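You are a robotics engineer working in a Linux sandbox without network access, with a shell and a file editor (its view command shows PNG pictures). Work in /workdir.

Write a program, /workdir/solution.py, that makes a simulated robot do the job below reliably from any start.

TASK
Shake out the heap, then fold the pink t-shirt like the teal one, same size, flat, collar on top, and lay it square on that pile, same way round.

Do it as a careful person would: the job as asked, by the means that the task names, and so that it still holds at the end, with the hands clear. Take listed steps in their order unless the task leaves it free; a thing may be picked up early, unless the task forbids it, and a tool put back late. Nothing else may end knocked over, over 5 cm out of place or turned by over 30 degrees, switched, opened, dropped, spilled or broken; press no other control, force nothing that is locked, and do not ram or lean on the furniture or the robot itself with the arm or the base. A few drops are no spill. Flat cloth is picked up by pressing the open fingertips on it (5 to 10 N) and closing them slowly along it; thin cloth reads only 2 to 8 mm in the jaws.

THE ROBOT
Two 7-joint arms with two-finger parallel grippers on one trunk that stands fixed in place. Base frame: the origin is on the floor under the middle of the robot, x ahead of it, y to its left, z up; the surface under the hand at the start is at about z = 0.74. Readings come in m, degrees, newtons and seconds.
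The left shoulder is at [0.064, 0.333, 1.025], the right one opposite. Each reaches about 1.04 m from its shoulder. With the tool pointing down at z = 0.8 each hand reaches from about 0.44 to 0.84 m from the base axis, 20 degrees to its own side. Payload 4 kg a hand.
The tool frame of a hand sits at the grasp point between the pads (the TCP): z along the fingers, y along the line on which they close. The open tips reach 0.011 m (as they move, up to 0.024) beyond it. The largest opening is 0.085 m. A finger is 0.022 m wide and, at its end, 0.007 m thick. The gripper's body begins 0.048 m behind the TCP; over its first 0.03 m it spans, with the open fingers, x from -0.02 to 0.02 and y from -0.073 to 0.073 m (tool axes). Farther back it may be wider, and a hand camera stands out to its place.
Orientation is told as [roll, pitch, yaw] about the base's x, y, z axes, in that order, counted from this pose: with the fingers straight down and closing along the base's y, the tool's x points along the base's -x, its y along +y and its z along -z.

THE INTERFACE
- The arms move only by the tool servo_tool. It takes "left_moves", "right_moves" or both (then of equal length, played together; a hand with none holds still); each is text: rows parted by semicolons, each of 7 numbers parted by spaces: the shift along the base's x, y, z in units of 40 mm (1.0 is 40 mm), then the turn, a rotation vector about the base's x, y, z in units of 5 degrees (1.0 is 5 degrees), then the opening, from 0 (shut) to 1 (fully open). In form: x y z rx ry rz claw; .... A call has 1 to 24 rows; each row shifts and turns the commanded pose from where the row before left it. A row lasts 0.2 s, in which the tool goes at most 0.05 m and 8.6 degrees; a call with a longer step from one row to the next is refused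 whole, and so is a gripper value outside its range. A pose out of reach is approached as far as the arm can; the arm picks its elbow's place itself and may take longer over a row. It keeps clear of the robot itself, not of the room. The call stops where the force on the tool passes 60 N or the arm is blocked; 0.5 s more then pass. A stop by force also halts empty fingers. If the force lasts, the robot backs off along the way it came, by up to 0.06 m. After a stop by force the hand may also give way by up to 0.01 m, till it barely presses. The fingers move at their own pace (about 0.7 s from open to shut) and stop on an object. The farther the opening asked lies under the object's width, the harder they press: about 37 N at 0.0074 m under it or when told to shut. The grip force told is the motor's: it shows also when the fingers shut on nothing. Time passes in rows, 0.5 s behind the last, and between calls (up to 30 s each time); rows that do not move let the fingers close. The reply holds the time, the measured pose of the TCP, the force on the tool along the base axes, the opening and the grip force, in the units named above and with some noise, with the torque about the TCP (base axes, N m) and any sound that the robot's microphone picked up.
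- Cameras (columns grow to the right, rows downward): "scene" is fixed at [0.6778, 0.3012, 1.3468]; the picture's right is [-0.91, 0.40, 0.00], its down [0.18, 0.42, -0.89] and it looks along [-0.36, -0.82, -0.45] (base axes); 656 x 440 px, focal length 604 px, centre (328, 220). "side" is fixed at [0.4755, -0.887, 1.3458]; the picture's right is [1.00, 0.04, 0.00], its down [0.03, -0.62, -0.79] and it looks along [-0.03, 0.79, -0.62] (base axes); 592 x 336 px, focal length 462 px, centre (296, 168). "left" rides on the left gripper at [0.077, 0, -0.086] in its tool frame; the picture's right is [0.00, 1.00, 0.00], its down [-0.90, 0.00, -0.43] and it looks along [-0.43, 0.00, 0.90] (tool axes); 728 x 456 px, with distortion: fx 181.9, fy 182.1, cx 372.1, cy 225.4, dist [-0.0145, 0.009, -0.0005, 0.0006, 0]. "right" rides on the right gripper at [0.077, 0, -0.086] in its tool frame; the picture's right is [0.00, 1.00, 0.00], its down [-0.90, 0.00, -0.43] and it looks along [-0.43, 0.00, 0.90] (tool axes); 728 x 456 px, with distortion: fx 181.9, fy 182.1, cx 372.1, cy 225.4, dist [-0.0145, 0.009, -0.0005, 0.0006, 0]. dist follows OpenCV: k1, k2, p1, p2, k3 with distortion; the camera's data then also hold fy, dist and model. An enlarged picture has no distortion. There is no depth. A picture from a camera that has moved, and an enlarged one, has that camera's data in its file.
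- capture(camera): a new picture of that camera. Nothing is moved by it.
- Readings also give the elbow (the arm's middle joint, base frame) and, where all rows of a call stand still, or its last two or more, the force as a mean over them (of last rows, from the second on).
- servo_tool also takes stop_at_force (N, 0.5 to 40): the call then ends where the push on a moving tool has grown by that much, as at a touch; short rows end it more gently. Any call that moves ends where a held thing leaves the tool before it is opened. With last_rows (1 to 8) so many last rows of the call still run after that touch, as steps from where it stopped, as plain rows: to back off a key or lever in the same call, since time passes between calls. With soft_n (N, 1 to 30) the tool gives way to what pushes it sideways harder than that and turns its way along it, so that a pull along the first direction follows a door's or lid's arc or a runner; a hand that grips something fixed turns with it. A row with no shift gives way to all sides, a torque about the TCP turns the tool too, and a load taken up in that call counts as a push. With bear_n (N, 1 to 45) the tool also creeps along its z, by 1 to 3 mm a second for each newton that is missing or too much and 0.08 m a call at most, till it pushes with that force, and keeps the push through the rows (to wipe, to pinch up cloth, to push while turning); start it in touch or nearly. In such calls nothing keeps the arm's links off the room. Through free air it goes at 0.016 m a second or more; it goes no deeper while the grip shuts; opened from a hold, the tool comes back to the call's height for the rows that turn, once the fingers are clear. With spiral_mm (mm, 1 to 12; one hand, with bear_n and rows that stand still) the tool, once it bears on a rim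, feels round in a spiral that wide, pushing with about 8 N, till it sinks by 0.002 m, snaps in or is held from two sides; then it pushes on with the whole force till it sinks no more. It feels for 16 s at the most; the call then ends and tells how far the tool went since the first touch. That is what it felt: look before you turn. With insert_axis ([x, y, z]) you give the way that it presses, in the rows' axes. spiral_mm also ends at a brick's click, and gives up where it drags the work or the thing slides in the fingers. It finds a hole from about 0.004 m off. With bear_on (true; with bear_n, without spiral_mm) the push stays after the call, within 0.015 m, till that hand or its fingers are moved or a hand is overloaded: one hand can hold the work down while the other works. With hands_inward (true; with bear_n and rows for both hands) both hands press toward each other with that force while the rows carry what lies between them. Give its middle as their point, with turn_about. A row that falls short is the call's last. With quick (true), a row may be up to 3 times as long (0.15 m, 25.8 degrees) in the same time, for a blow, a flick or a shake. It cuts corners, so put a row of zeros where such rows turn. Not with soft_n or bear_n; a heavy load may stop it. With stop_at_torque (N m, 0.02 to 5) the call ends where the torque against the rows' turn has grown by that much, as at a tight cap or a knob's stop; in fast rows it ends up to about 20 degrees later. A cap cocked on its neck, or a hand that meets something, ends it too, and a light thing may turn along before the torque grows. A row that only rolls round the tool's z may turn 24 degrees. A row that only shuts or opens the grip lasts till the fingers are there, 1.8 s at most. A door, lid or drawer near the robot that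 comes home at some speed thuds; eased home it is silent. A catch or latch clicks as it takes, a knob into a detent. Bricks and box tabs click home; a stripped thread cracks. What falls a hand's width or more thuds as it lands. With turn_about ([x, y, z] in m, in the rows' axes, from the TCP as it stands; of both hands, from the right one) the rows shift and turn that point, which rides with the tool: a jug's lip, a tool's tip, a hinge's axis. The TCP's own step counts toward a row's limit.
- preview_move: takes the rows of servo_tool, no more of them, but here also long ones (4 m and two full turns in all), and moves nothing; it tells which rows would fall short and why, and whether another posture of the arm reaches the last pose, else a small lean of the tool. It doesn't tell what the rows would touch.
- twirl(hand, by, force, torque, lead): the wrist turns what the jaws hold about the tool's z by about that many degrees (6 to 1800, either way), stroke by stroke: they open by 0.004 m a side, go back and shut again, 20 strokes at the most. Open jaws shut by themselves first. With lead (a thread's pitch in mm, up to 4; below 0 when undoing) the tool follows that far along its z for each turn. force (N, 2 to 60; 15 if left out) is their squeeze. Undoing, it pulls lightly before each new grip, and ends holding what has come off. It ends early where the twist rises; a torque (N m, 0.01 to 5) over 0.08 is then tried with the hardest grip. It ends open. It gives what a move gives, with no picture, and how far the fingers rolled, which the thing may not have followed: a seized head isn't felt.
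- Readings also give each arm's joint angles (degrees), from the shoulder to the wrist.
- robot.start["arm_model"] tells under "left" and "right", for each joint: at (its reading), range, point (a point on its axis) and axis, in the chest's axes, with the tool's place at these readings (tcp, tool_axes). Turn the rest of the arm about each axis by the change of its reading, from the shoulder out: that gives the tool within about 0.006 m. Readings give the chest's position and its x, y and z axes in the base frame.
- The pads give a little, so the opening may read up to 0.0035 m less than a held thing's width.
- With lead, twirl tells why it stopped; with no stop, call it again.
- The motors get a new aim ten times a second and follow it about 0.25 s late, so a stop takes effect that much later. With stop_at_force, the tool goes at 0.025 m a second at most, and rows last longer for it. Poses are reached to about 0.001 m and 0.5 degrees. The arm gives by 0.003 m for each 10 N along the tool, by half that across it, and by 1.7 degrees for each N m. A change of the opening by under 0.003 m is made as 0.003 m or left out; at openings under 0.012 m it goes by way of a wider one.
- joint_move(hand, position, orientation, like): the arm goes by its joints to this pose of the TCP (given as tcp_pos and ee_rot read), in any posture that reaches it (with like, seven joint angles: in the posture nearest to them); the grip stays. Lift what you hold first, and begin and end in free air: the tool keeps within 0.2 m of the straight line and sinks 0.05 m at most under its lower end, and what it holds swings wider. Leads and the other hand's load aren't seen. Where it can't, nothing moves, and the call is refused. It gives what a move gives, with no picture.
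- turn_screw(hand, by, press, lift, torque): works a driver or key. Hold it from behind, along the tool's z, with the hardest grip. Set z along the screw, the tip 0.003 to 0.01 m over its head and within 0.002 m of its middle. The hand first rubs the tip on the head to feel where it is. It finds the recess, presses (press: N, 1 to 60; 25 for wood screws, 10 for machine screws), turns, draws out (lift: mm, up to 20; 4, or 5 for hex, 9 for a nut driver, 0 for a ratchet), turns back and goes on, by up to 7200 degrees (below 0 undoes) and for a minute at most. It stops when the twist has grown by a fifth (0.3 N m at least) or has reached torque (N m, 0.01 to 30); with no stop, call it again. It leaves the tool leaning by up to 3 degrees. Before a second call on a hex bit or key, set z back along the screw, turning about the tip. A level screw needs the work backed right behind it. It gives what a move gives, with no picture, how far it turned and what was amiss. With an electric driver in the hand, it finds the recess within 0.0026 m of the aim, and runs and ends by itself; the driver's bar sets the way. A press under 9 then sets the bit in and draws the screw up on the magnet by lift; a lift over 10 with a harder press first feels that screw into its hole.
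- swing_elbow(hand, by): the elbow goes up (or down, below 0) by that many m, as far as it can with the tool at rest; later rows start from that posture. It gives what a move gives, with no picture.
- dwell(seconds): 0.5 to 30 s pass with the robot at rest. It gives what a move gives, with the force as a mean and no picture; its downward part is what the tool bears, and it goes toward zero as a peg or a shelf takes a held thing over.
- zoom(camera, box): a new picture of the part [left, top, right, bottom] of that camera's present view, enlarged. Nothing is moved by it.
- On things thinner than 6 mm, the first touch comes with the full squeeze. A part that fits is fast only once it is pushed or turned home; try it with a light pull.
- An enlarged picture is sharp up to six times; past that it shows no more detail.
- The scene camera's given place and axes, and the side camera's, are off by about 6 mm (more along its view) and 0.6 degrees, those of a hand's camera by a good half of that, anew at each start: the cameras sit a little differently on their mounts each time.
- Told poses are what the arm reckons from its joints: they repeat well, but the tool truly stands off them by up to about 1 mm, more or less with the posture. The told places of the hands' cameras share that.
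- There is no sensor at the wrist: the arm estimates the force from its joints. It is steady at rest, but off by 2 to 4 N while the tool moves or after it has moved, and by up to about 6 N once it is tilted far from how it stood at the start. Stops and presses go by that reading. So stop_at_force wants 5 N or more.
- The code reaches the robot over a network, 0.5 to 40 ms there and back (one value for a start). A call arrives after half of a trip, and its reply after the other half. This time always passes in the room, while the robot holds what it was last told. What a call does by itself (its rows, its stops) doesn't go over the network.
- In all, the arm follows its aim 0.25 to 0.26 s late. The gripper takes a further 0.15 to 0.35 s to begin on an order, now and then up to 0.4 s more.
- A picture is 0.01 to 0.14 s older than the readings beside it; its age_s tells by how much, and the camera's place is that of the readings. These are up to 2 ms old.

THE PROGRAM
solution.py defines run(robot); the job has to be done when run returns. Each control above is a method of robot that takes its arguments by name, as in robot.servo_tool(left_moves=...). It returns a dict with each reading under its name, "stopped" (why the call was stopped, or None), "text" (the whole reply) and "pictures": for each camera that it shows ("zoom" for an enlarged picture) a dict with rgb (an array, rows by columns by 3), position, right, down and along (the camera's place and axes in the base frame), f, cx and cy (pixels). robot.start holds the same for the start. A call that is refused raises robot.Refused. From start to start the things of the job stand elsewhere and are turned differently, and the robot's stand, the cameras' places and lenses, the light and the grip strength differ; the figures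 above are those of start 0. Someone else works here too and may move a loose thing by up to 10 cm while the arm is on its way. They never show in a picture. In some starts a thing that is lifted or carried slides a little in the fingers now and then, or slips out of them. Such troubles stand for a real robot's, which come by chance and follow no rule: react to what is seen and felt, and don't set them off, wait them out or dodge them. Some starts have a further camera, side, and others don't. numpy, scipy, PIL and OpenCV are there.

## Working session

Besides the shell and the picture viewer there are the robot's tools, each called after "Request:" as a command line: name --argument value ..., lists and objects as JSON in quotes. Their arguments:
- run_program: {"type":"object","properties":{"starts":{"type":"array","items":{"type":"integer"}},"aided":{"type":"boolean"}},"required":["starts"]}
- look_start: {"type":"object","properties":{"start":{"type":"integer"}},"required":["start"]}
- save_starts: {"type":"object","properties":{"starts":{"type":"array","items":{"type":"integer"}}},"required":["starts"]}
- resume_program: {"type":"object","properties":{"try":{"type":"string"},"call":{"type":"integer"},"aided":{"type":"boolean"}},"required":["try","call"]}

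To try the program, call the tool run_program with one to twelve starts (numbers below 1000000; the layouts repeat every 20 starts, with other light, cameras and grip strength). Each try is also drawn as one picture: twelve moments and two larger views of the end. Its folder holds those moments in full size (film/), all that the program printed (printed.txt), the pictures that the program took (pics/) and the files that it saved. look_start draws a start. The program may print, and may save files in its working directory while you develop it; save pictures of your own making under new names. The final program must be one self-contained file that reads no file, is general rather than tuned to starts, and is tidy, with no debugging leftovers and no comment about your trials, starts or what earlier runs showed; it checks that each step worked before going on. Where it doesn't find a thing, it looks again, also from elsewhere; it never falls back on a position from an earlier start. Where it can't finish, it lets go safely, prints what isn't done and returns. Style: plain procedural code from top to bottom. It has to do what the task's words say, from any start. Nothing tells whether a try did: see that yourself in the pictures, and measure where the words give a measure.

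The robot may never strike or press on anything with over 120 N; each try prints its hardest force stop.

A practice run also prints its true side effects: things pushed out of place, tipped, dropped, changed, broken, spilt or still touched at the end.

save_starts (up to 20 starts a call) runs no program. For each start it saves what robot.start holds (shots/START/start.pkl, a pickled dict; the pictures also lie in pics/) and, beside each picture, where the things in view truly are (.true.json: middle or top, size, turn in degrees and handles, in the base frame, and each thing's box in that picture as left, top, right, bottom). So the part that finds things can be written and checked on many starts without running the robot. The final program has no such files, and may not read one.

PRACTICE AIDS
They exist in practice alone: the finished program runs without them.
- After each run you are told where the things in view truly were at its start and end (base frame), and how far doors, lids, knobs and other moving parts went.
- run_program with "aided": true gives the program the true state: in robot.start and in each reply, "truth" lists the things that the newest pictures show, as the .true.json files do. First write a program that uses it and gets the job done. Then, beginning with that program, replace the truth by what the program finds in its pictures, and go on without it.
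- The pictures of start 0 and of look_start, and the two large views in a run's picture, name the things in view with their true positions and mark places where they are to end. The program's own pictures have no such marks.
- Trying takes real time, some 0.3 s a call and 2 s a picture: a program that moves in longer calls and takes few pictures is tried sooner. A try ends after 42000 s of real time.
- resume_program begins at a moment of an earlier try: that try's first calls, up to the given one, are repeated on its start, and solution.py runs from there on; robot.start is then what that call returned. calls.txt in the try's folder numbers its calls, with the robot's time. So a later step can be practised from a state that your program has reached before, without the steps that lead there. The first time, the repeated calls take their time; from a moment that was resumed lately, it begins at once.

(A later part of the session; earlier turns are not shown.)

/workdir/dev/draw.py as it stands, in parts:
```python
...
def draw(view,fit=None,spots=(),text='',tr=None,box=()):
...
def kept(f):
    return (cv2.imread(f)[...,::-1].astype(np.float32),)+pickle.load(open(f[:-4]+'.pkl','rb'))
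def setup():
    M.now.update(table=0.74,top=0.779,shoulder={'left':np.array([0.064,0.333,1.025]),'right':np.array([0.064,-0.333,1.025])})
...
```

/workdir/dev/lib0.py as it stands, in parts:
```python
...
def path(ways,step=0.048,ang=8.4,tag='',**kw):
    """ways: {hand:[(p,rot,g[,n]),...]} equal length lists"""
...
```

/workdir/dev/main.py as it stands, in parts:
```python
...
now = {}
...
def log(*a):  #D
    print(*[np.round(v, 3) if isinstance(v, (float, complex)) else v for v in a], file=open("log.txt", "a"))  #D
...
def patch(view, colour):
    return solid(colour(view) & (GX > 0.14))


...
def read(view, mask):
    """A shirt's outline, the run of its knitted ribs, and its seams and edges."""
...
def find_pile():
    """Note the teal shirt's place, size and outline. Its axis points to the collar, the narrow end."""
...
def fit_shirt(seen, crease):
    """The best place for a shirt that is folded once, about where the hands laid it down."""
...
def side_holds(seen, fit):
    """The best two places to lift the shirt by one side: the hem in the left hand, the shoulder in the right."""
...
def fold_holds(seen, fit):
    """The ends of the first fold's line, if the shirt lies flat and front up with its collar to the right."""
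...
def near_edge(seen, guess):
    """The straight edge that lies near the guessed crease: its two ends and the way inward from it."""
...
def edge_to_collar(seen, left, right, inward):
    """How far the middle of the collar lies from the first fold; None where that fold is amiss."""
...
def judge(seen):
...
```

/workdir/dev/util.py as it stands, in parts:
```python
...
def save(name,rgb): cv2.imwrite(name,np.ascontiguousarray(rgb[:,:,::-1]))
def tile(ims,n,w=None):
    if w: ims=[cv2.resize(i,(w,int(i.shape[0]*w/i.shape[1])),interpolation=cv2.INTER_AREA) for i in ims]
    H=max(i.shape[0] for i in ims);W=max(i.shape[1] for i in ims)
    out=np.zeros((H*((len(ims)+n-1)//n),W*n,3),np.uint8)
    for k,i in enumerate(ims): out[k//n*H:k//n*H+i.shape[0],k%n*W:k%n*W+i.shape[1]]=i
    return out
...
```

```bash
cd /workdir; cat dev/mock.py dev/draw.py dev/util.py dev/logs.py dev/brief.sh dev/kin.py; ls runs/009_start8 runs/009_start8/pics | head -120
```

```text
"""Offline stand-in: arm kinematics, a crude one-layer cloth and a splat renderer."""
import sys,os,pickle,numpy as np,cv2,importlib.util,time
from scipy.spatial.transform import Rotation as Rot
from scipy.spatial import cKDTree
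from scipy.ndimage import map_coordinates, distance_transform_edt
sys.path.insert(0,'/workdir/dev')
import kin,json,glob
import main as M
S=0.022
class Cloth:
    def __init__(s,pile):
        s.pile=pile
        v,u=np.meshgrid(np.arange(0,0.70,S),np.arange(-17,18)*S,indexing='ij'); z=v+1j*u
        s.inside=M.at(M.WHOLE,z+M.SHEET)>-0.012; s.idx=np.cumsum(s.inside).reshape(z.shape)-1
        s.near=distance_transform_edt(~s.inside,return_indices=True)[1]; s.z=z
        s.uv=z[s.inside]; n=len(s.uv); s.sets=[]
        for (a,b),k in (((1,0),1),((0,1),1),((1,1),.15),((1,-1),.15),((2,0),.02),((0,2),.02)):
            I,J=np.nonzero(s.inside); ok=(I+a<z.shape[0])&(J+b<z.shape[1])&(J+b>=0); I,J=I[ok],J[ok]; ok=s.inside[I+a,J+b]; I,J=I[ok],J[ok]
            for par in (0,1):
                m=((I//a if a else J//b)%2)==par
                s.sets.append((s.idx[I[m],J[m]],s.idx[I[m]+a,J[m]+b],S*np.hypot(a,b),k))
        s.x=np.zeros((n,3)); s.v=np.zeros((n,3)); s.stamp=np.zeros(n); s.t=0; s.held={}
        v,u=np.meshgrid(np.arange(0,0.68,0.0014),np.arange(-.37,.37,0.0014),indexing='ij'); d=v+1j*u; dep=M.at(M.WHOLE,d+M.SHEET); s.d=d[dep>0]; dep=dep[dep>0]
        sh=1+0.035*np.cos(2*np.pi*s.d.imag/0.0127); sh*=1-0.15*np.exp(-((s.d.real-0.015)/0.0015)**2); sh*=1-0.3*(dep<0.002)
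        s.shade=[sh*(1-0.2*np.exp(-((0.657-k+8*s.d.imag**2*(k>.05)-s.d.real)/0.002)**2)*(abs(s.d.imag)<0.09)) for k in (0.075,0.022)]
    def floor(s,x):
        l=(x[:,0]+1j*x[:,1]-s.pile[0])/s.pile[1]
        return 0.742+0.039*np.clip(np.minimum(.186-abs(l.real),.143-abs(l.imag))/0.01+0.5,0,1)
    def step(s,dt,pins):
        s.t+=dt; s.v[:,2]-=9.8*dt; s.v*=1-2.5*dt; p=s.x+s.v*dt; w=np.ones(len(p))
        for i,q in pins: p[i]=q; w[i]=0
        fl=s.floor(s.x); lam=np.zeros(len(p)); ft=np.zeros((len(p),2))
        for it in range(3):
            for a,b,L,k in s.sets:
                d=p[b]-p[a]; l=np.sqrt((d*d).sum(1))+1e-9; c=(l-L)/l*k*np.where(l<L,0.3,1)/(w[a]+w[b]+1e-9); d*=c[:,None]
                p[a]+=d*w[a,None]; p[b]-=d*w[b,None]
            pen=np.maximum(fl-p[:,2],0)*w; p[:,2]+=np.minimum(pen,0.003); lam+=np.minimum(pen,9.8*dt*dt*3)
            want=ft+(s.x-p)[:,:2]; l=np.linalg.norm(want,axis=1)+1e-12; new=want*np.minimum(1,0.7*lam/l)[:,None]; p[:,:2]+=(new-ft)*w[:,None]; ft=new
        s.v=(p-s.x)/dt; s.x=p; s.stamp=np.where(p[:,2]>fl+0.012,s.t,s.stamp)
    def dense(s):
        G=s.x[s.idx[tuple(s.near)]]; ij=[s.d.real/S,s.d.imag/S+17]
        du=np.gradient(G,axis=0),np.gradient(G,axis=1); N=np.cross(*du); N/=np.linalg.norm(N,axis=2,keepdims=True)+1e-9
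        f=lambda A:map_coordinates(A,ij,order=1,mode='nearest')
        return np.stack([f(G[...,k]) for k in range(3)],1),np.stack([f(N[...,k]) for k in range(3)],1),f(s.stamp[s.idx[tuple(s.near)]])
def segdist(a,b,c,d):
    t=np.linspace(0,1,12)[:,None]; return np.linalg.norm((a+t*(b-a))[:,None]-(c+t*(d-c)),axis=2).min()
class Mock:
    class Refused(Exception): pass
    def __init__(s,k,mode):
        s.start=pickle.load(open(f'/workdir/shots/{k}/start.pkl','rb')); s.st=dict(s.start)
        for f in glob.glob(f'/workdir/shots/{k}/pics/*.true.json'):
            t=json.load(open(f)); t=t['things'] if isinstance(t,dict) else t
            for x in t:
                if 'teal' in x['name']: pile=(complex(*x['centre'][:2]),np.exp(1j*np.radians(x['yaw']+90)))
        print('pile',pile); s.c=c=Cloth(pile); rng=np.random.default_rng(k)
        if mode=='heap': z=0.56-0.43j+(c.uv-.34)*np.exp(6j*rng.random())*.3; c.x=np.c_[z.real,z.imag,0.78+0.03*np.sin(c.uv.real*30)*np.cos(c.uv.imag*25)]
        else:
            ax=1j if 'L' in mode else -1j; z=0.44-0.60j+(c.uv-.34)*ax; over=z.real<0.25; z=np.where(over,0.5-z.real+1j*z.imag,z); c.x=np.c_[z.real,z.imag,np.full(len(z),.742)]; c.stamp=-1.*over
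        for _ in range(150): c.step(0.005,[])
        s.p={h:np.array(s.start[h+'_tcp_pos']) for h in('left','right')}; s.R={h:Rot.identity() for h in s.p}; s.q={h:np.array(s.start[h+'_joint angles']) for h in s.p}; s.g={h:1 for h in s.p}; s.t=0; s.n=0; s.film=[]; s.F=0; s.awake=0
    def rep(s,stopped=None):
        r={'stopped':stopped,'text':'','time':s.t,'truth':[],'pictures':{}}; F={h:np.zeros(3) for h in s.p}
        if len(s.c.held)==2:
            a,b=[s.c.uv[s.c.held[h][0]] for h in s.p]; d=s.p['left']-s.p['right']; d=s.tip('left')-s.tip('right'); e=max(0,np.linalg.norm(d)-abs(a.mean()-b.mean()))*120; F['right']=d/np.linalg.norm(d)*e; F['left']=-F['right']
        for h in s.p:
            r.update({h+'_tcp_pos':s.p[h].round(4),h+'_ee_rot':s.R[h].as_euler('xyz',degrees=True).round(2).tolist(),h+'_ft_force':F[h].round(1),h+'_grip_width':.005 if h in s.c.held else s.g[h]*.085,h+'_gripper_force':0,h+'_joint angles':s.q[h].tolist()})
        return r
    def tip(s,h): return s.p[h]+s.R[h].apply([0,0,-0.02])
    def solve(s,h):
        R=s.R[h].as_matrix()@kin.R0; q=s.q[h].astype(float).copy(); rg=np.array(s.st['arm_model'][h]['range'])
        for _ in range(60):
            t,r,P,A=kin.fk(h,q,s.st); e=np.r_[s.p[h]-t,0.3*Rot.from_matrix(R@r.T).as_rotvec()]
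            if np.linalg.norm(e)<3e-4: break
            J=np.r_[np.cross(A,t-P).T,0.3*A.T]; dq=np.degrees(J.T@np.linalg.solve(J@J.T+1e-3*np.eye(6),e)); q=np.clip(q+dq*min(1,5/abs(dq).max()),rg[:,0]+2,rg[:,1]-2)
        dq=abs(q-s.q[h]).max(); s.q[h]=q
        if np.linalg.norm(e)>2e-3 or (np.minimum(q-rg[:,0],rg[:,1]-q)<2.5).any(): s.warn(f'IK {h} {np.linalg.norm(e):.3f} {s.p[h].round(2)} {q.round()}')
        if q[1]<3: s.warn(f'UPR {h} {s.p[h].round(2)} {q.round()}')
        return dq
    def warn(s,m):
        if m[:7] not in s.warned: print(f'  t={s.t:.0f}',m); M_log('   WARN',m)
        s.warned.add(m[:7])
    def links(s,h):
        t,r,P,A=kin.fk(h,s.q[h],s.st); cam=t+r@[.077,0,-.086]
        return [(P[1],P[3],.055),(P[3],P[5],.05),(P[5],t-r[:,2]*.09,.045),(t-r[:,2]*.07-r[:,1]*.04,t-r[:,2]*.07+r[:,1]*.04,.025),(cam,cam,.02),(t-r[:,2]*.05,t,.02)]
    def joint_move(s,hand,position,orientation,like=None):
        s.warned=set(); s.p[hand]=np.array(position); s.R[hand]=Rot.from_euler('xyz',orientation,degrees=True)
        if like: s.q[hand]=np.array(like)
        s.solve(hand); s.t+=2; return s.rep()
    def sim(s,T,old):
        c=s.c
        if not c.held and s.awake<=0: return
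        s.awake=0.6 if c.held else s.awake-T; n=int(T/0.004)
        for k in range(n):
            f=(k+1)/n; c.step(0.004,[(i,(1-f)*(old[h][0]+old[h][1].apply(o))+f*(s.p[h]+s.R[h].apply(o))) for h,(i,o) in c.held.items()])
    def servo_tool(s,left_moves=None,right_moves=None,quick=False,stop_at_force=None,**kw):
        s.warned=set(); Ms={h:np.array([[float(v) for v in r.split()] for r in m.split(';')]) for h,m in(('left',left_moves),('right',right_moves)) if m}; c=s.c
        for i in range(len(next(iter(Ms.values())))):
            dq=0; old={h:(s.p[h],s.R[h]) for h in s.p}
            for h,m in Ms.items():
                assert len(m)<=24 and np.linalg.norm(m[i,:3])*.04<=(.15 if quick else .05) and np.linalg.norm(m[i,3:6])*5<=(25.8 if quick else 8.6) and 0<=m[i,6]<=1
                if m[i,6]==0 and s.g[h]>0:
                    tp=s.tip(h); l=s.R[h].inv().apply(c.x-tp); k=np.nonzero((abs(l[:,0])<0.016)&(abs(l[:,1])<s.g[h]*.0425)&(abs(l[:,2])<0.05))[0]
                    if len(k): c.held[h]=(k,l[k]*[1,.3,.3]+[0,0,-.02]-l[k].mean(0)*[0,0,.3])
                elif m[i,6]>0: c.held.pop(h,None)
                s.p[h]=s.p[h]+m[i,:3]*.04; s.R[h]=Rot.from_rotvec(m[i,3:6]*5,degrees=True)*s.R[h]; s.g[h]=m[i,6]; dq=max(dq,s.solve(h))
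                if stop_at_force and s.p[h][2]-0.024<c.floor(s.p[h][None])[0]-0.001: return s.rep('force')
            L={h:s.links(h) for h in s.p}; gap,ia,ib=min((segdist(a[0],a[1],b[0],b[1])-a[2]-b[2],ia,ib) for ia,a in enumerate(L['left']) for ib,b in enumerate(L['right']))
            if gap<0.035: s.warn(f'GAP {gap:.3f} {ia}{ib} {s.p["left"].round(2)} {s.p["right"].round(2)}')
            for h in Ms:
                for a,b,r in L[h]:
                    for q in (a,b,(a+b)/2):
                        if q[0]+r>0.655 and q[2]+r>1.41: s.warn(f'SHELF {h} {q.round(2)}')
                        if q[0]>0.19 and r!=.02 and q[2]-r<c.floor(q[None])[0]: s.warn(f'LOW {h} {q.round(3)}')
            T=max(.2,dq/60); s.t+=T; s.sim(T,old)
            if c.held and i%4==3: s.shot()
        s.t+=.5; s.sim(.5,{h:(s.p[h],s.R[h]) for h in s.p})
        if s.awake>0: s.shot()
        return s.rep()
    def shot(s):
        if s.n<int(os.environ.get('FROM',0)): return
        e=np.array([1.15,0.15,1.45]); a=np.array([.5,-.35,.9])-e; a/=np.linalg.norm(a); r=np.cross(a,[0,0,1]); r/=np.linalg.norm(r)
        im=s.render(dict(position=e,along=a,right=r,down=np.cross(a,r),f=200,cx=130,cy=100),(200,260),True); cv2.putText(im,f'{s.t:.0f}',(2,12),0,.4,(0,0,0)); s.film.append(im)
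    def render(s,c,shape,arms=False):
        k=min(1,330/c['f']); c=dict(c); c.update({n:c[n]*k for n in('f','fy','cx','cy') if n in c}); H,W=int(shape[0]*k),int(shape[1]*k)
        im=np.full((H,W,3),170,np.uint8); m,ax=s.c.pile; rim=M.dots(list(m+ax*np.array([.186+.143j,.186-.143j,-.186-.143j,-.186+.143j,.186+.143j])))[0]
        uv=M.project(c,np.c_[rim.real,rim.imag,np.full(len(rim),.779)]); uv=uv[(uv!=-9).all(1)]
        if len(uv)>2: cv2.fillPoly(im,[np.round(np.clip(uv,-3e3,3e3)*16).astype(np.int32)],(50,110,115),shift=4)
        P,N,st=s.c.dense(); uv=np.round(M.project(c,P)).astype(int); front=((c['position']-P)*N).sum(1)>0
        col=(np.where(front,*s.c.shade)*(0.6+0.4*abs(N[:,2])))[:,None]*np.where((front|(not arms))[:,None],[190,100,105],[120,100,190])
        o=np.argsort(np.round(P[:,2]/0.01)*1e3+st); o=o[((uv[o]>=0)&(uv[o]<[W,H])).all(1)]; im[uv[o,1],uv[o,0]]=col[o]
        if arms:
            for h in s.p:
                for a,b,r in s.links(h): cv2.line(im,*[tuple(int(v) for v in M.project(c,q)) for q in(a,b)],(30,30,30),1)
        return cv2.resize(im,shape[::-1]) if k<1 else im
    def dwell(s,seconds): s.t+=seconds+.5; s.sim(.5,{h:(s.p[h],s.R[h]) for h in s.p}); return s.rep()
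    def cam(s,camera):
        c=dict(s.start['pictures'][camera])
        if camera in s.p:
            R=s.R[camera].as_matrix()@kin.R0
            c.update(position=s.p[camera]+R@[.077,0,-.086],right=R@[0,1,0],down=R@[-.9027,0,-.4303],along=R@[-.4303,0,.9027])
        return c
    def out(s,c,name):
        c['rgb']=s.render(c,c['rgb'].shape[:2]); s.n+=1; cv2.imwrite(f'pics/{s.n:03d}_{name}.png',c['rgb'][...,::-1]); r=s.rep(); r['pictures']={name:c}; return r
    def capture(s,camera): return s.out(s.cam(camera),camera)
    def zoom(s,camera,box):
        c=s.cam(camera); k=min(728/(box[2]-box[0]),456/(box[3]-box[1])); c.pop('fy',None); c['dist']=None
        c.update(f=c['f']*k,cx=(c['cx']-box[0])*k,cy=(c['cy']-box[1])*k,rgb=np.zeros((int((box[3]-box[1])*k),int((box[2]-box[0])*k),3))); return s.out(c,'zoom')
M_log=M.log
if __name__=='__main__':
    k=int(sys.argv[1]); mode=sys.argv[2]; d=f'/tmp/mock/{mode}_start{k}'; os.system(f'rm -rf {d}; mkdir -p {d}/pics'); os.chdir(d)
    r=Mock(k,mode)
    if mode!='heap':
        def shake():
            M.now['crease']=(0.25-0.3j,1+0j); seen=M.look_at_shirt(); fit=M.fit_shirt(seen,M.now['crease']); print(fit['score'],M.lies_flat(seen,fit),M.neckline(seen,fit['origin']+fit['axis']*M.NAPE,fit['axis'])); return seen,fit
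        M.shake_out=shake
    calls=[]
    for name in ('servo_tool','joint_move'):
        def wrap(f,name):
            def g(**kw):
                out=f(**kw); calls.append((name,kw,{h:(r.p[h].copy(),r.R[h]) for h in r.p})); return out
            return g
        setattr(r,name,wrap(getattr(r,name),name))
    t=time.time(); M.run(r); pickle.dump(calls,open('calls.pkl','wb')); print('T',r.t,'real',time.time()-t)
    import util; f=r.film[-int(os.environ.get('LAST',48)):]; util.save(f'{d}/film.png',util.tile(f,8))
import sys,pickle,glob; sys.path.insert(0,'/workdir/dev')
import util,numpy as np,cv2
import main as M
def px(p): return (int(round((p.imag-M.Y0)/M.RES)),int(round((p.real-M.X0)/M.RES)))
def show(a,x0=0.12,x1=0.86,y0=-1.15,y1=-0.1):
    return np.ascontiguousarray(a[int((x0-M.X0)/M.RES):int((x1-M.X0)/M.RES),int((y0-M.Y0)/M.RES):int((y1-M.Y0)/M.RES)][::-1,::-1])
def draw(view,fit=None,spots=(),text='',tr=None,box=()):
    im=np.clip(view,0,255).astype(np.uint8).copy()
    if fit:
        q=M.both_sides(M.dots(M.OUTLINE,0.012)[0]); z=M.on_table(fit,q)[0]; over=M.beside(fit['origin']+fit['axis']*q,fit['fold'])<0
        for p,o in zip(z,over): cv2.circle(im,px(p),1,(0,160,0) if o else (0,0,255),-1)
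    for p in spots: cv2.circle(im,px(p),5,(255,255,0),1)
    if tr and 'own_corners' in tr:
        for p,c in zip(tr['own_corners']+[tr['neck']],[(0,0,0),(0,0,0),(255,255,255),(255,255,255),(0,255,255)]): cv2.drawMarker(im,px(complex(*p[:2])),c,cv2.MARKER_CROSS,7)
    im=show(im,*box)
    for i,s in enumerate(text.split('\n')): cv2.putText(im,s,(3,14+16*i),0,0.48,(0,0,0),1)
    return im
def kept(f):
    return (cv2.imread(f)[...,::-1].astype(np.float32),)+pickle.load(open(f[:-4]+'.pkl','rb'))
def setup():
    M.now.update(table=0.74,top=0.779,shoulder={'left':np.array([0.064,0.333,1.025]),'right':np.array([0.064,-0.333,1.025])})
def sheet(runs,n=5,w=None,skip=('pile',),only=None):
    ims=[]
    for r in runs:
        for f in sorted(glob.glob(r+'/v*.png')):
            tag=f.split('/v')[-1][:-4]
            if any(s in tag for s in skip) or (only and not any(s in tag for s in only)): continue
            v,fit,spots,tr,cr=kept(f)
            ims.append(draw(v,fit,spots,r.split('start')[-1]+' '+tag+(f" {fit['score']:.2f}" if fit else '')+(f" open {tr.get('lies_open')}" if tr else ''),tr,(0.12,0.86,-0.75,0.3) if 'result' in tag else ()))
    util.save('/workdir/view/a.png',util.tile(ims,n,w))
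if __name__=='__main__': sheet(sys.argv[2:],int(sys.argv[1]),380)
import numpy as np, cv2, json, pickle, glob
def load(png):
    c=json.load(open(png[:-4]+'.json'))
    c={k:(np.array(v) if isinstance(v,list) else v) for k,v in c.items()}
    c['rgb']=cv2.imread(png)[:,:,::-1].copy()
    return c
def project(c,P):
    P=np.asarray(P,float); d=P-np.asarray(c['position'])
    z=d@np.asarray(c['along']); z=np.where(z>1e-3,z,np.nan)
    x=d@np.asarray(c['right'])/z; y=d@np.asarray(c['down'])/z
    if 'dist' in c and c['dist'] is not None:
        k1,k2,p1,p2,k3=c['dist']; r2=x*x+y*y; r2=np.where(r2>7,np.nan,r2)
        s=1+k1*r2+k2*r2*r2+k3*r2**3
        x,y=x*s+2*p1*x*y+p2*(r2+2*x*x), y*s+p1*(r2+2*y*y)+2*p2*x*y
    return np.stack([c['f']*x+c['cx'],c.get('fy',c['f'])*y+c['cy']],-1)
def ortho(c,z,x0=0.1,x1=1.0,y0=-1.5,y1=0.5,res=0.002):
    xs=np.arange(x1,x0,-res); ys=np.arange(y1,y0,-res)
    X,Y=np.meshgrid(xs,ys,indexing='ij')
    uv=np.nan_to_num(project(c,np.stack([X,Y,np.full_like(X,z)],-1)),nan=-9).astype(np.float32)
    return cv2.remap(c['rgb'],uv[...,0],uv[...,1],cv2.INTER_LINEAR)
def grid(im,x1=1.0,y1=0.5,res=0.002,step=0.1):
    im=im.copy()
    for x in np.arange(np.floor(x1/step)*step,x1-im.shape[0]*res,-step):
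        r=int(round((x1-x)/res)); cv2.line(im,(0,r),(8,r),(255,255,0),1); cv2.putText(im,f'{x:.1f}',(10,r+4),0,0.35,(255,255,0),1)
    for y in np.arange(np.floor(y1/step)*step,y1-im.shape[1]*res,-step):
        r=int(round((y1-y)/res)); cv2.line(im,(r,0),(r,8),(255,255,0),1); cv2.putText(im,f'{y:.1f}',(r-12,20),0,0.35,(255,255,0),1)
    return im
def save(name,rgb): cv2.imwrite(name,np.ascontiguousarray(rgb[:,:,::-1]))
def tile(ims,n,w=None):
    if w: ims=[cv2.resize(i,(w,int(i.shape[0]*w/i.shape[1])),interpolation=cv2.INTER_AREA) for i in ims]
    H=max(i.shape[0] for i in ims);W=max(i.shape[1] for i in ims)
    out=np.zeros((H*((len(ims)+n-1)//n),W*n,3),np.uint8)
    for k,i in enumerate(ims): out[k//n*H:k//n*H+i.shape[0],k%n*W:k%n*W+i.shape[1]]=i
    return out
import re,ast,os
def pics(run):
    out=[]
    for l in open(run+'/log.txt'):
        m=re.match(r"\s+pic (\S+) (.*?) ?(\{.*\})?\s*$",l)
        if m: out.append((run+'/pics/'+m[1],m[2].strip(),ast.literal_eval(m[3]) if m[3] else None))
    return out
def marks(im,t,x1,y1,res):
    if not t: return im
    for p,n in zip(t['own_corners']+[t['neck']],['H1','H2','S1','S2','N']):
        c=(int((y1-p[1])/res),int((x1-p[0])/res)); cv2.circle(im,c,2,(0,0,255),-1); cv2.putText(im,n,(c[0]+3,c[1]-3),0,0.38,(0,0,160),1)
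    return im
def label(im,s):
    im=im.copy(); cv2.putText(im,s,(3,im.shape[0]-5),0,0.45,(255,255,255),1); return im
import re,glob,numpy as np
def calls(run):
    out=[]
    for l in open(run+'/log.txt'):
        m=re.match(r"\[(.*?) ?(\d+)?r?\] real (\d+) sim ([\d.]+) \(\+([\d.]+)\)(.*)",l)
        if m: out.append(dict(tag=m[1],rows=int(m[2] or 0),real=int(m[3]),t=float(m[4]),dt=float(m[5]),stop=m[6].strip(),h={}))
        m=re.match(r"\s+([lr]):\[(.*?)\] F\[(.*?)\] w([\d.-]+) g([\d.-]+) q\[(.*?)\] \[(.*?)\]",l)
        if m: f=lambda s:np.array([float(v) for v in s.replace(',',' ').split()]); out[-1]['h'][m[1]]=dict(p=f(m[2]),F=f(m[3]),w=float(m[4]),g=float(m[5]),q=f(m[6]),o=f(m[7]))
    return out
grep -v "^ *pic" $1/log.txt | grep "^\[\|  [lr]:\|SHORT\|TROUBLE" | sed 's/F\[.*q\[/q[/; s/real.*(/(/; s/\(0\.[0-9][0-9]\)[0-9]*/\1/g; s/\(1\.[0-9][0-9]\)[0-9]*/\1/g; s/,//g' | tr -s ' ' | tr '\n' ' ' | sed 's/ \[\([a-z ]*[a-z]\) /\n[\1 /g'
import numpy as np, pickle
from scipy.spatial.transform import Rotation as Rot
R0=np.diag([-1.,1.,-1.])
ST=pickle.load(open('/workdir/shots/0/start.pkl','rb'))
def E(e): return Rot.from_euler('xyz',e,degrees=True).as_matrix()@R0
def rod(a,t):
    K=np.array([[0,-a[2],a[1]],[a[2],0,-a[0]],[-a[1],a[0],0]])
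    return np.eye(3)+np.sin(t)*K+(1-np.cos(t))*K@K
def fk(h,q,st=ST):
    m=st['arm_model'][h]; R=np.eye(3); t=np.array(st['chest position'],float); P=[];A=[]
    for i in range(7):
        a=np.array(m['axis'][i]);a/=np.linalg.norm(a);p=np.array(m['point'][i])
        P.append(R@p+t);A.append(R@a)
        r=rod(a,np.radians(q[i]-m['at'][i]))
        t=t+R@(p-r@p);R=R@r
    return R@np.array(m['tcp'])+t, R@np.array(m['tool_axes']).T, np.array(P), np.array(A)
def ik(h,p,R,q0,st=ST,n=100):
    q=np.array(q0,float); rg=np.array(st['arm_model'][h]['range'])
    for _ in range(n):
        t,r,P,A=fk(h,q,st)
        e=np.r_[p-t,0.3*Rot.from_matrix(R@r.T).as_rotvec()]
        if np.linalg.norm(e)<2e-4 and _>3: break
        J=np.r_[np.cross(A,t-P).T,0.3*A.T]
        dq=np.degrees(J.T@np.linalg.solve(J@J.T+1e-3*np.eye(6),e))
        if _<3:
            z=np.zeros(7); z[2]=-0.1*q[2]; dq+=z-np.linalg.pinv(J)@J@z
        dq*=min(1,15/np.abs(dq).max())
        q=np.clip(q+dq,rg[:,0]+3,rg[:,1]-3)
    return q,np.linalg.norm(e)
if __name__=='__main__':
    np.set_printoptions(precision=3,suppress=True)
    print(fk('right',[13.6, -18.8, 27.1, 82.4, -11.4, 46.7, -160.0])[:3])
    print(fk('left',[154.2, -90.7, 24.2, 104.1, 70.9, 92.6, 175.5])[:3])
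    print(E([-0.6, -60.2, -84.6]))
    for e,p in [([0,60,90],[0.45,0.1,1.15]),([0,90,90],[0.45,0.1,1.15]),([0,90,120],[0.35,0.1,1.2]),([0,70,110],[0.35,0.1,1.3])]:
        q,err=ik('left',np.array(p),E(e),[51.9, 24.1, 4.5, 76.2, -1.9, 79.7, 0]); print(e,p,q,err,fk('left',q)[2][[3,5]])
runs/009_start8:
calls.txt
film
film.png
log.txt
pics
printed.txt
solution.py
v01_pile.pkl
v01_pile.png
v02_pile.pkl
v02_pile.png
v03_tip.pkl
v03_tip.png
v04_tip.pkl
v04_tip.png
v05_tip.pkl
v05_tip.png
v06_tip.pkl
v06_tip.png
v07_tip.pkl
v07_tip.png
v08_side.pkl
v08_side.png
v09_fold_side.pkl
v09_fold_side.png
v10_half.pkl
v10_half.png
v11_pile.pkl
v11_pile.png
v12_lift.pkl
v12_lift.png
v13_result.pkl
v13_result.png
v14_result.pkl
v14_result.png
v15_result.pkl
v15_result.png

runs/009_start8/pics:
000_left.json
000_left.png
000_right.json
000_right.png
000_scene.json
000_scene.png
000_side.json
000_side.png
005_left.json
005_left.png
006_zoom.json
006_zoom.png
021_left.json
021_left.png
022_zoom.json
022_zoom.png
027_right.json
027_right.png
028_zoom.json
028_zoom.png
042_right.json
042_right.png
043_zoom.json
043_zoom.png
057_right.json
057_right.png
058_zoom.json
058_zoom.png
068_left.json
068_left.png
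076_right.json
076_right.png
077_zoom.json
077_zoom.png
086_left.json
086_left.png
089_left.json
089_left.png
094_left.json
094_left.png
104_right.json
104_right.png
105_zoom.json
105_zoom.png
106_zoom.json
106_zoom.png
107_zoom.json
107_zoom.png
108_zoom.json
108_zoom.png
117_left.json
117_left.png
119_left.json
119_left.png
125_left.json
125_left.png
137_right.json
137_right.png
138_zoom.json
138_zoom.png
139_zoom.json
139_zoom.png
140_zoom.json
140_zoom.png
142_zoom.json
142_zoom.png
147_left.json
147_left.png
148_right.json
148_right.png
160_right.json
160_right.png
161_zoom.json
161_zoom.png
162_zoom.json
162_zoom.png
163_zoom.json
163_zoom.png
164_zoom.json
164_zoom.png
```

```bash
cd /workdir; ls runs/009_start*/v*.png | sed 's/runs.009_//' | tr '\n' ' '; cat > dev/t1.py <<'EOF'
import sys,glob,pickle,time; sys.path.insert(0,'/workdir/dev')
import numpy as np, cv2, util, draw
import main as M
M.log=lambda *a: print(*[np.round(v,3) if isinstance(v,(float,complex)) else v for v in a])
def pile_of(run,which=1):
    f=sorted(glob.glob(run+'/v*_pile.png'))[which]
    v=draw.kept(f)[0]
    M.plan_view=lambda *a,**k: v
    M.keep=lambda *a,**k: None
    M.find_pile()
if __name__=='__main__':
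  draw.setup()
  for run in sorted(glob.glob('runs/009_start*')):
    print('=====',run)
    pile_of(run)
    for l in open(run+'/log.txt'):
        if l.startswith('  pile'): print('   old',l.strip()[:260]); break
EOF
python3 dev/t1.py
```

```text
start0/v01_pile.png start0/v02_pile.png start0/v03_tip.png start0/v04_tip.png start0/v05_side.png start0/v06_tip.png start0/v07_side.png start0/v08_fold_side.png start0/v09_half.png start0/v10_end.png start1/v01_pile.png start1/v02_pile.png start1/v03_heap.png start1/v04_tip.png start1/v05_side.png start1/v06_tip.png start1/v07_side.png start1/v08_fold_side.png start1/v09_half.png start1/v10_end.png start10/v01_pile.png start10/v02_pile.png start10/v03_tip.png start10/v04_side.png start10/v05_side.png start10/v06_tip.png start10/v07_side.png start10/v08_side.png start10/v09_fold_side.png start10/v10_half.png start10/v11_pile.png start10/v12_lift.png start10/v13_result.png start10/v14_result.png start10/v15_result.png start11/v01_pile.png start11/v02_pile.png start11/v03_heap.png start2/v01_pile.png start2/v02_pile.png start2/v03_tip.png start2/v04_tip.png start2/v05_tip.png start2/v06_tip.png start2/v07_side.png start2/v08_fold_side.png start2/v09_half.png start2/v10_pile.png start2/v11_lift.png start2/v12_result.png start2/v13_result.png start2/v14_end.png start3/v01_pile.png start3/v02_pile.png start3/v03_heap.png start3/v04_tip.png start3/v05_tip.png start3/v06_tip.png start3/v07_side.png start4/v01_pile.png start4/v02_pile.png start4/v03_tip.png start4/v04_tip.png start4/v05_tip.png start4/v06_tip.png start4/v07_side.png start4/v08_fold_side.png start4/v09_half.png start4/v10_pile.png start4/v11_lift.png start4/v12_result.png start4/v13_result.png start4/v14_end.png start5/v01_pile.png start5/v02_pile.png start5/v03_heap.png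 start5/v04_tip.png start5/v05_side.png start5/v06_end.png start6/v01_pile.png start6/v02_pile.png start6/v03_tip.png start6/v04_end.png start7/v01_pile.png start7/v02_pile.png start7/v03_heap.png start7/v04_tip.png start7/v05_tip.png start7/v06_tip.png start7/v07_end.png start8/v01_pile.png start8/v02_pile.png start8/v03_tip.png start8/v04_tip.png start8/v05_tip.png start8/v06_tip.png start8/v07_tip.png start8/v08_side.png start8/v09_fold_side.png start8/v10_half.png start8/v11_pile.png start8/v12_lift.png start8/v13_result.png start8/v14_result.png start8/v15_result.png start9/v01_pile.png start9/v02_pile.png start9/v03_heap.png ===== runs/009_start0
  pile (0.569-0.039j) 1.637 0.362 0.286 {}
   old pile (0.57-0.036j) 0.0 0.36 0.284 -0.208 {'name': 'folded teal t-shirt', 'centre': [0.568, -0.032, 0.769], 'size': [0.286, 0.372, 0.02], 'yaw': -89.0, 'tilt': 0, 'foot_top_z': [0.76, 0.779]}
===== runs/009_start1
  pile (0.489-0.034j) -7.696 0.355 0.279 {}
   old pile (0.489-0.032j) -8.13 0.353 0.278 -0.218 {'name': 'folded teal t-shirt', 'centre': [0.497, -0.03, 0.769], 'size': [0.286, 0.372, 0.02], 'yaw': -98.0, 'tilt': 0, 'foot_top_z': [0.76, 0.779]}
===== runs/009_start10
  pile (0.543-0.009j) 12.7 0.359 0.284 {}
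   old pile (0.543-0.009j) 12.7 0.359 0.284 -0.204 {'name': 'folded teal t-shirt', 'centre': [0.539, -0.011, 0.769], 'size': [0.286, 0.372, 0.02], 'yaw': -78.0, 'tilt': 0, 'foot_top_z': [0.76, 0.779]}
===== runs/009_start11
  pile (0.486-0.066j) 12.875 0.359 0.282 {}
   old pile (0.486-0.066j) 12.875 0.358 0.282 -0.262 {'name': 'folded teal t-shirt', 'centre': [0.485, -0.059, 0.769], 'size': [0.286, 0.372, 0.02], 'yaw': -78.0, 'tilt': 0, 'foot_top_z': [0.76, 0.779]}
===== runs/009_start2
  pile (0.552-0.091j) 23.097 0.362 0.285 {}
   old pile (0.552-0.091j) 23.097 0.361 0.284 -0.31 {'name': 'folded teal t-shirt', 'centre': [0.552, -0.091, 0.769], 'size': [0.286, 0.372, 0.02], 'yaw': -67.0, 'tilt': 0, 'foot_top_z': [0.76, 0.779]}
===== runs/009_start3
  pile (0.524-0.012j) -12.875 0.366 0.288 {}
   old pile (0.524-0.011j) -13.285 0.364 0.287 -0.212 {'name': 'folded teal t-shirt', 'centre': [0.526, -0.01, 0.769], 'size': [0.286, 0.372, 0.02], 'yaw': -104.0, 'tilt': 0, 'foot_top_z': [0.76, 0.779]}
===== runs/009_start4
  pile (0.497-0.071j) 20.186 0.359 0.283 {}
   old pile (0.497-0.071j) 20.186 0.358 0.282 -0.284 {'name': 'folded teal t-shirt', 'centre': [0.497, -0.068, 0.769], 'size': [0.286, 0.372, 0.02], 'yaw': -70.0, 'tilt': 0, 'foot_top_z': [0.76, 0.779]}
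===== runs/009_start5
  pile (0.521-0.003j) 7.907 0.361 0.285 {}
   old pile (0.521-0.001j) 7.224 0.359 0.283 -0.2 {'name': 'folded teal t-shirt', 'centre': [0.526, -0.003, 0.769], 'size': [0.286, 0.372, 0.02], 'yaw': -83.0, 'tilt': 0, 'foot_top_z': [0.76, 0.779]}
===== runs/009_start6
  pile (0.486+0.022j) 0.0 0.356 0.28 {}
   old pile (0.485+0.023j) -0.807 0.355 0.28 -0.2 {'name': 'folded teal t-shirt', 'centre': [0.488, 0.023, 0.769], 'size': [0.286, 0.372, 0.02], 'yaw': -92.0, 'tilt': 0, 'foot_top_z': [0.76, 0.779]}
===== runs/009_start7
  pile (0.42-0.081j) -3.18 0.36 0.283 {}
   old pile (0.421-0.08j) -3.18 0.359 0.283 -0.258 {'name': 'folded teal t-shirt', 'centre': [0.425, -0.076, 0.769], 'size': [0.286, 0.372, 0.02], 'yaw': -94.0, 'tilt': 0, 'foot_top_z': [0.76, 0.779]}
===== runs/009_start8
  pile (0.485-0.064j) 5.553 0.367 0.289 {}
   old pile (0.485-0.065j) 6.009 0.365 0.288 -0.246 {'name': 'folded teal t-shirt', 'centre': [0.485, -0.056, 0.769], 'size': [0.286, 0.372, 0.02], 'yaw': -84.0, 'tilt': 0, 'foot_top_z': [0.76, 0.779]}
===== runs/009_start9
  pile (0.544-0.044j) -12.724 0.361 0.285 {}
   old pile (0.544-0.044j) -12.7 0.36 0.285 -0.242 {'name': 'folded teal t-shirt', 'centre': [0.55, -0.046, 0.769], 'size': [0.286, 0.372, 0.02], 'yaw': -103.0, 'tilt': 0, 'foot_top_z': [0.76, 0.779]}
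```

```bash
cd /workdir; cat > dev/t2.py <<'EOF'
import sys,glob,pickle,time; sys.path.insert(0,'/workdir/dev')
import numpy as np, cv2, util, draw, t1
import main as M
draw.setup(); ims=[]
lg=M.log
for run in sorted(glob.glob('runs/009_start*')):
    M.log=lambda *a:None; t1.pile_of(run); M.log=lg
    for f in sorted(glob.glob(run+'/v*.png')):
        tag=f.split('/v')[-1][:-4]
        if not any(k in tag for k in sys.argv[1:]): continue
        v,fit,spots,tr,cr=draw.kept(f); M.now['truth']=[dict(tr,name='pink')] if tr else []
        print('==',f)
        seen=M.read(v,M.patch(v,M.is_pink))
        if 'half' in tag:
            try:
                (l,r),inw=M.near_edge(seen,cr if cr else (np.mean(spots[:2]),1))
            except M.Trouble as e:
                (l,r),inw=M.near_edge(seen,(spots[0],1+0j))
            print(np.round([l,r,inw],3), np.round(spots,3), M.edge_to_collar(seen,l,r,inw))
            ims.append(draw.draw(v,None,[l,r],f[9:-4],tr))
        elif 'result' in tag:
            M.judge(seen); ims.append(draw.draw(v,None,[],f[9:-4],tr,(0.12,0.86,-0.55,0.4)))
        elif cr:
            t=time.time(); fit=M.fit_shirt(seen,cr); print('  score',round(fit['score'],2),round(time.time()-t,1))
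            sp=[]
            if fit['score']>0.95:
                p=M.fold_holds(seen,fit); print('  fold',p and np.round(p,3).tolist())
                q=p or M.side_holds(seen,fit)
                sp=[a[0] for a in q or []]
            ims.append(draw.draw(v,fit,sp,f[9:-4]+f" {fit['score']:.2f} {'FOLD' if sp and p else ''}",tr))
util.save('view/a.png',util.tile(ims,5,380))
EOF
python3 dev/t2.py side 2>&1 | cut -c1-220
```

```text
== runs/009_start0/v05_side.png
  score 1.45 0.6
  flat: collar 0.0 hem 0.824 front 0.0 score 1.447
  fold None
  side holds 3.4 None
== runs/009_start0/v07_side.png
  score 1.42 0.6
  flat: collar 0.912 hem 0.448 front 1.0 score 1.419
  fold None
  side holds 1.619 ((np.complex128(0.6894630913834706-0.31126565021378294j), (0.016-0.23099999999999998j)), (np.complex128(0.25400688596163323-0.6656934409180749j), np.complex128(0.6040279329608939-0.185j)))
== runs/009_start0/v08_fold_side.png
  score 2.13 0.6
  flat: collar 0.902 hem 0.892 front 1.0 score 2.126
  no fold hold left (0.561-0.211j) False True
  fold None
  side holds 1.493 ((np.complex128(0.6243688913655032-0.21124474045195094j), (0.016+0.23099999999999998j)), (np.complex128(0.5730615968670852-0.7977750329663037j), np.complex128(0.6040279329608939+0.185j)))
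== runs/009_start1/v05_side.png
  score 1.56 0.5
  flat: collar 0.0 hem 0.827 front 0.0 score 1.561
  fold None
  side holds 3.4 None
== runs/009_start1/v07_side.png
  score 1.06 0.5
  flat: collar 0.0 hem 0.944 front 0.0 score 1.064
  fold None
  side holds 1.377 ((np.complex128(0.3455746654824692-0.4740287985317464j), (0.016-0.23099999999999998j)), (np.complex128(0.7103154032948228-0.8547679323146449j), np.complex128(0.5481340782122905-0.3j)))
== runs/009_start1/v08_fold_side.png
  score 1.66 0.6
  flat: collar 0.816 hem 0.977 front 1.0 score 1.663
  no fold hold right (0.669-0.854j) False False
  fold None
  side holds 0.832 ((np.complex128(0.5845998856160615-0.22603442697022566j), (0.016+0.19j)), (np.complex128(0.6187011551470651-0.8350404148469917j), np.complex128(0.6232282608695652+0.14j)))
== runs/009_start10/v04_side.png
  score 1.43 0.6
  flat: collar 0.362 hem 0.078 front 0.904 score 1.433
  fold None
  side holds 2.72 ((np.complex128(0.5629455967074004-0.22176625301242964j), (0.016-0.14j)), (np.complex128(0.2672837996899318-0.7235970373656457j), np.complex128(0.6040279329608939-0.185j)))
== runs/009_start10/v05_side.png
  score 1.28 0.6
  flat: collar 0.411 hem 0.051 front 0.746 score 1.281
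  fold None
  side holds 1.945 ((np.complex128(0.39108060066863004-0.26452401817361676j), (0.016+0.14j)), (np.complex128(0.620205528378897-0.7928509250879259j), np.complex128(0.6040279329608939+0.185j)))
== runs/009_start10/v07_side.png
  score 1.6 0.5
  flat: collar 0.0 hem 0.868 front 0.0 score 1.598
  fold None
  side holds 0.687 ((np.complex128(0.3088363377366433-0.4774477110216719j), (0.016-0.23099999999999998j)), (np.complex128(0.6198653685590692-0.9446606815889547j), np.complex128(0.5772960893854748-0.24j)))
== runs/009_start10/v08_side.png
  score 1.98 0.6
  flat: collar 0.633 hem 0.936 front 0.325 score 1.983
  fold None
  side holds 1.292 ((np.complex128(0.676907253622471-0.2654221137361807j), (0.016+0.23099999999999998j)), (np.complex128(0.5540169198657185-0.8501272597356722j), np.complex128(0.6040279329608939+0.185j)))
== runs/009_start10/v09_fold_side.png
  score 2.17 0.6
  flat: collar 0.598 hem 0.933 front 0.853 score 2.17
  fold [[(0.58-0.227j), (0.014+0.154j)], [(0.55-0.843j), (0.622+0.148j)]]
== runs/009_start2/v07_side.png
  score 1.57 0.6
  flat: collar 0.863 hem 0.209 front 0.267 score 1.573
  fold None
  side holds 0.905 ((np.complex128(0.6247820344499593-0.2731782796001522j), (0.016-0.23099999999999998j)), (np.complex128(0.27525067061981523-0.7615031325493575j), np.complex128(0.6232282608695652-0.14j)))
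== runs/009_start2/v08_fold_side.png
  score 2.21 0.6
  flat: collar 0.71 hem 0.922 front 0.326 score 2.207
  fold None
  side holds 1.051 ((np.complex128(0.6136979839000594-0.3752594761587519j), (0.016+0.19j)), (np.complex128(0.555674830680452-0.9786752275998154j), np.complex128(0.6040279329608939+0.185j)))
== runs/009_start3/v07_side.png
  score 1.47 0.5
  flat: collar 0.0 hem 0.958 front 0.0 score 1.474
  fold None
  side holds 3.4 None
== runs/009_start4/v07_side.png
  score 1.0 0.5
  flat: collar 0.634 hem 0.0 front 0.823 score 1.001
  fold None
  side holds 1.893 ((np.complex128(0.6651751280097449-0.2979661664128907j), (0.016-0.23099999999999998j)), (np.complex128(0.3299582104347527-0.6331174089078824j), np.complex128(0.6040279329608939-0.185j)))
== runs/009_start4/v08_fold_side.png
  score 2.07 0.7
  flat: collar 0.801 hem 0.832 front 0.357 score 2.073
  fold None
  side holds 0.931 ((np.complex128(0.6572091293704396-0.34160484003590325j), (0.016+0.19j)), (np.complex128(0.6149666592345631-0.9424894162865748j), np.complex128(0.6040279329608939+0.185j)))
== runs/009_start5/v05_side.png
  score 1.68 0.6
  flat: collar 0.753 hem 0.0 front 1.0 score 1.677
  fold None
  side holds 3.4 None
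== runs/009_start8/v08_side.png
  score 1.81 0.6
  flat: collar 0.757 hem 0.619 front 1.0 score 1.807
  fold None
  side holds 1.481 ((np.complex128(0.6524690105279609-0.28170362086707634j), (0.016-0.19j)), (np.complex128(0.2921934681991174-0.661277391625727j), np.complex128(0.6040279329608939-0.185j)))
== runs/009_start8/v09_fold_side.png
  score 1.56 0.6
  flat: collar 0.712 hem 0.805 front 1.0 score 1.558
  fold [[(0.567-0.25j), (0.014+0.157j)], [(0.555-0.847j), (0.621+0.151j)]]
```

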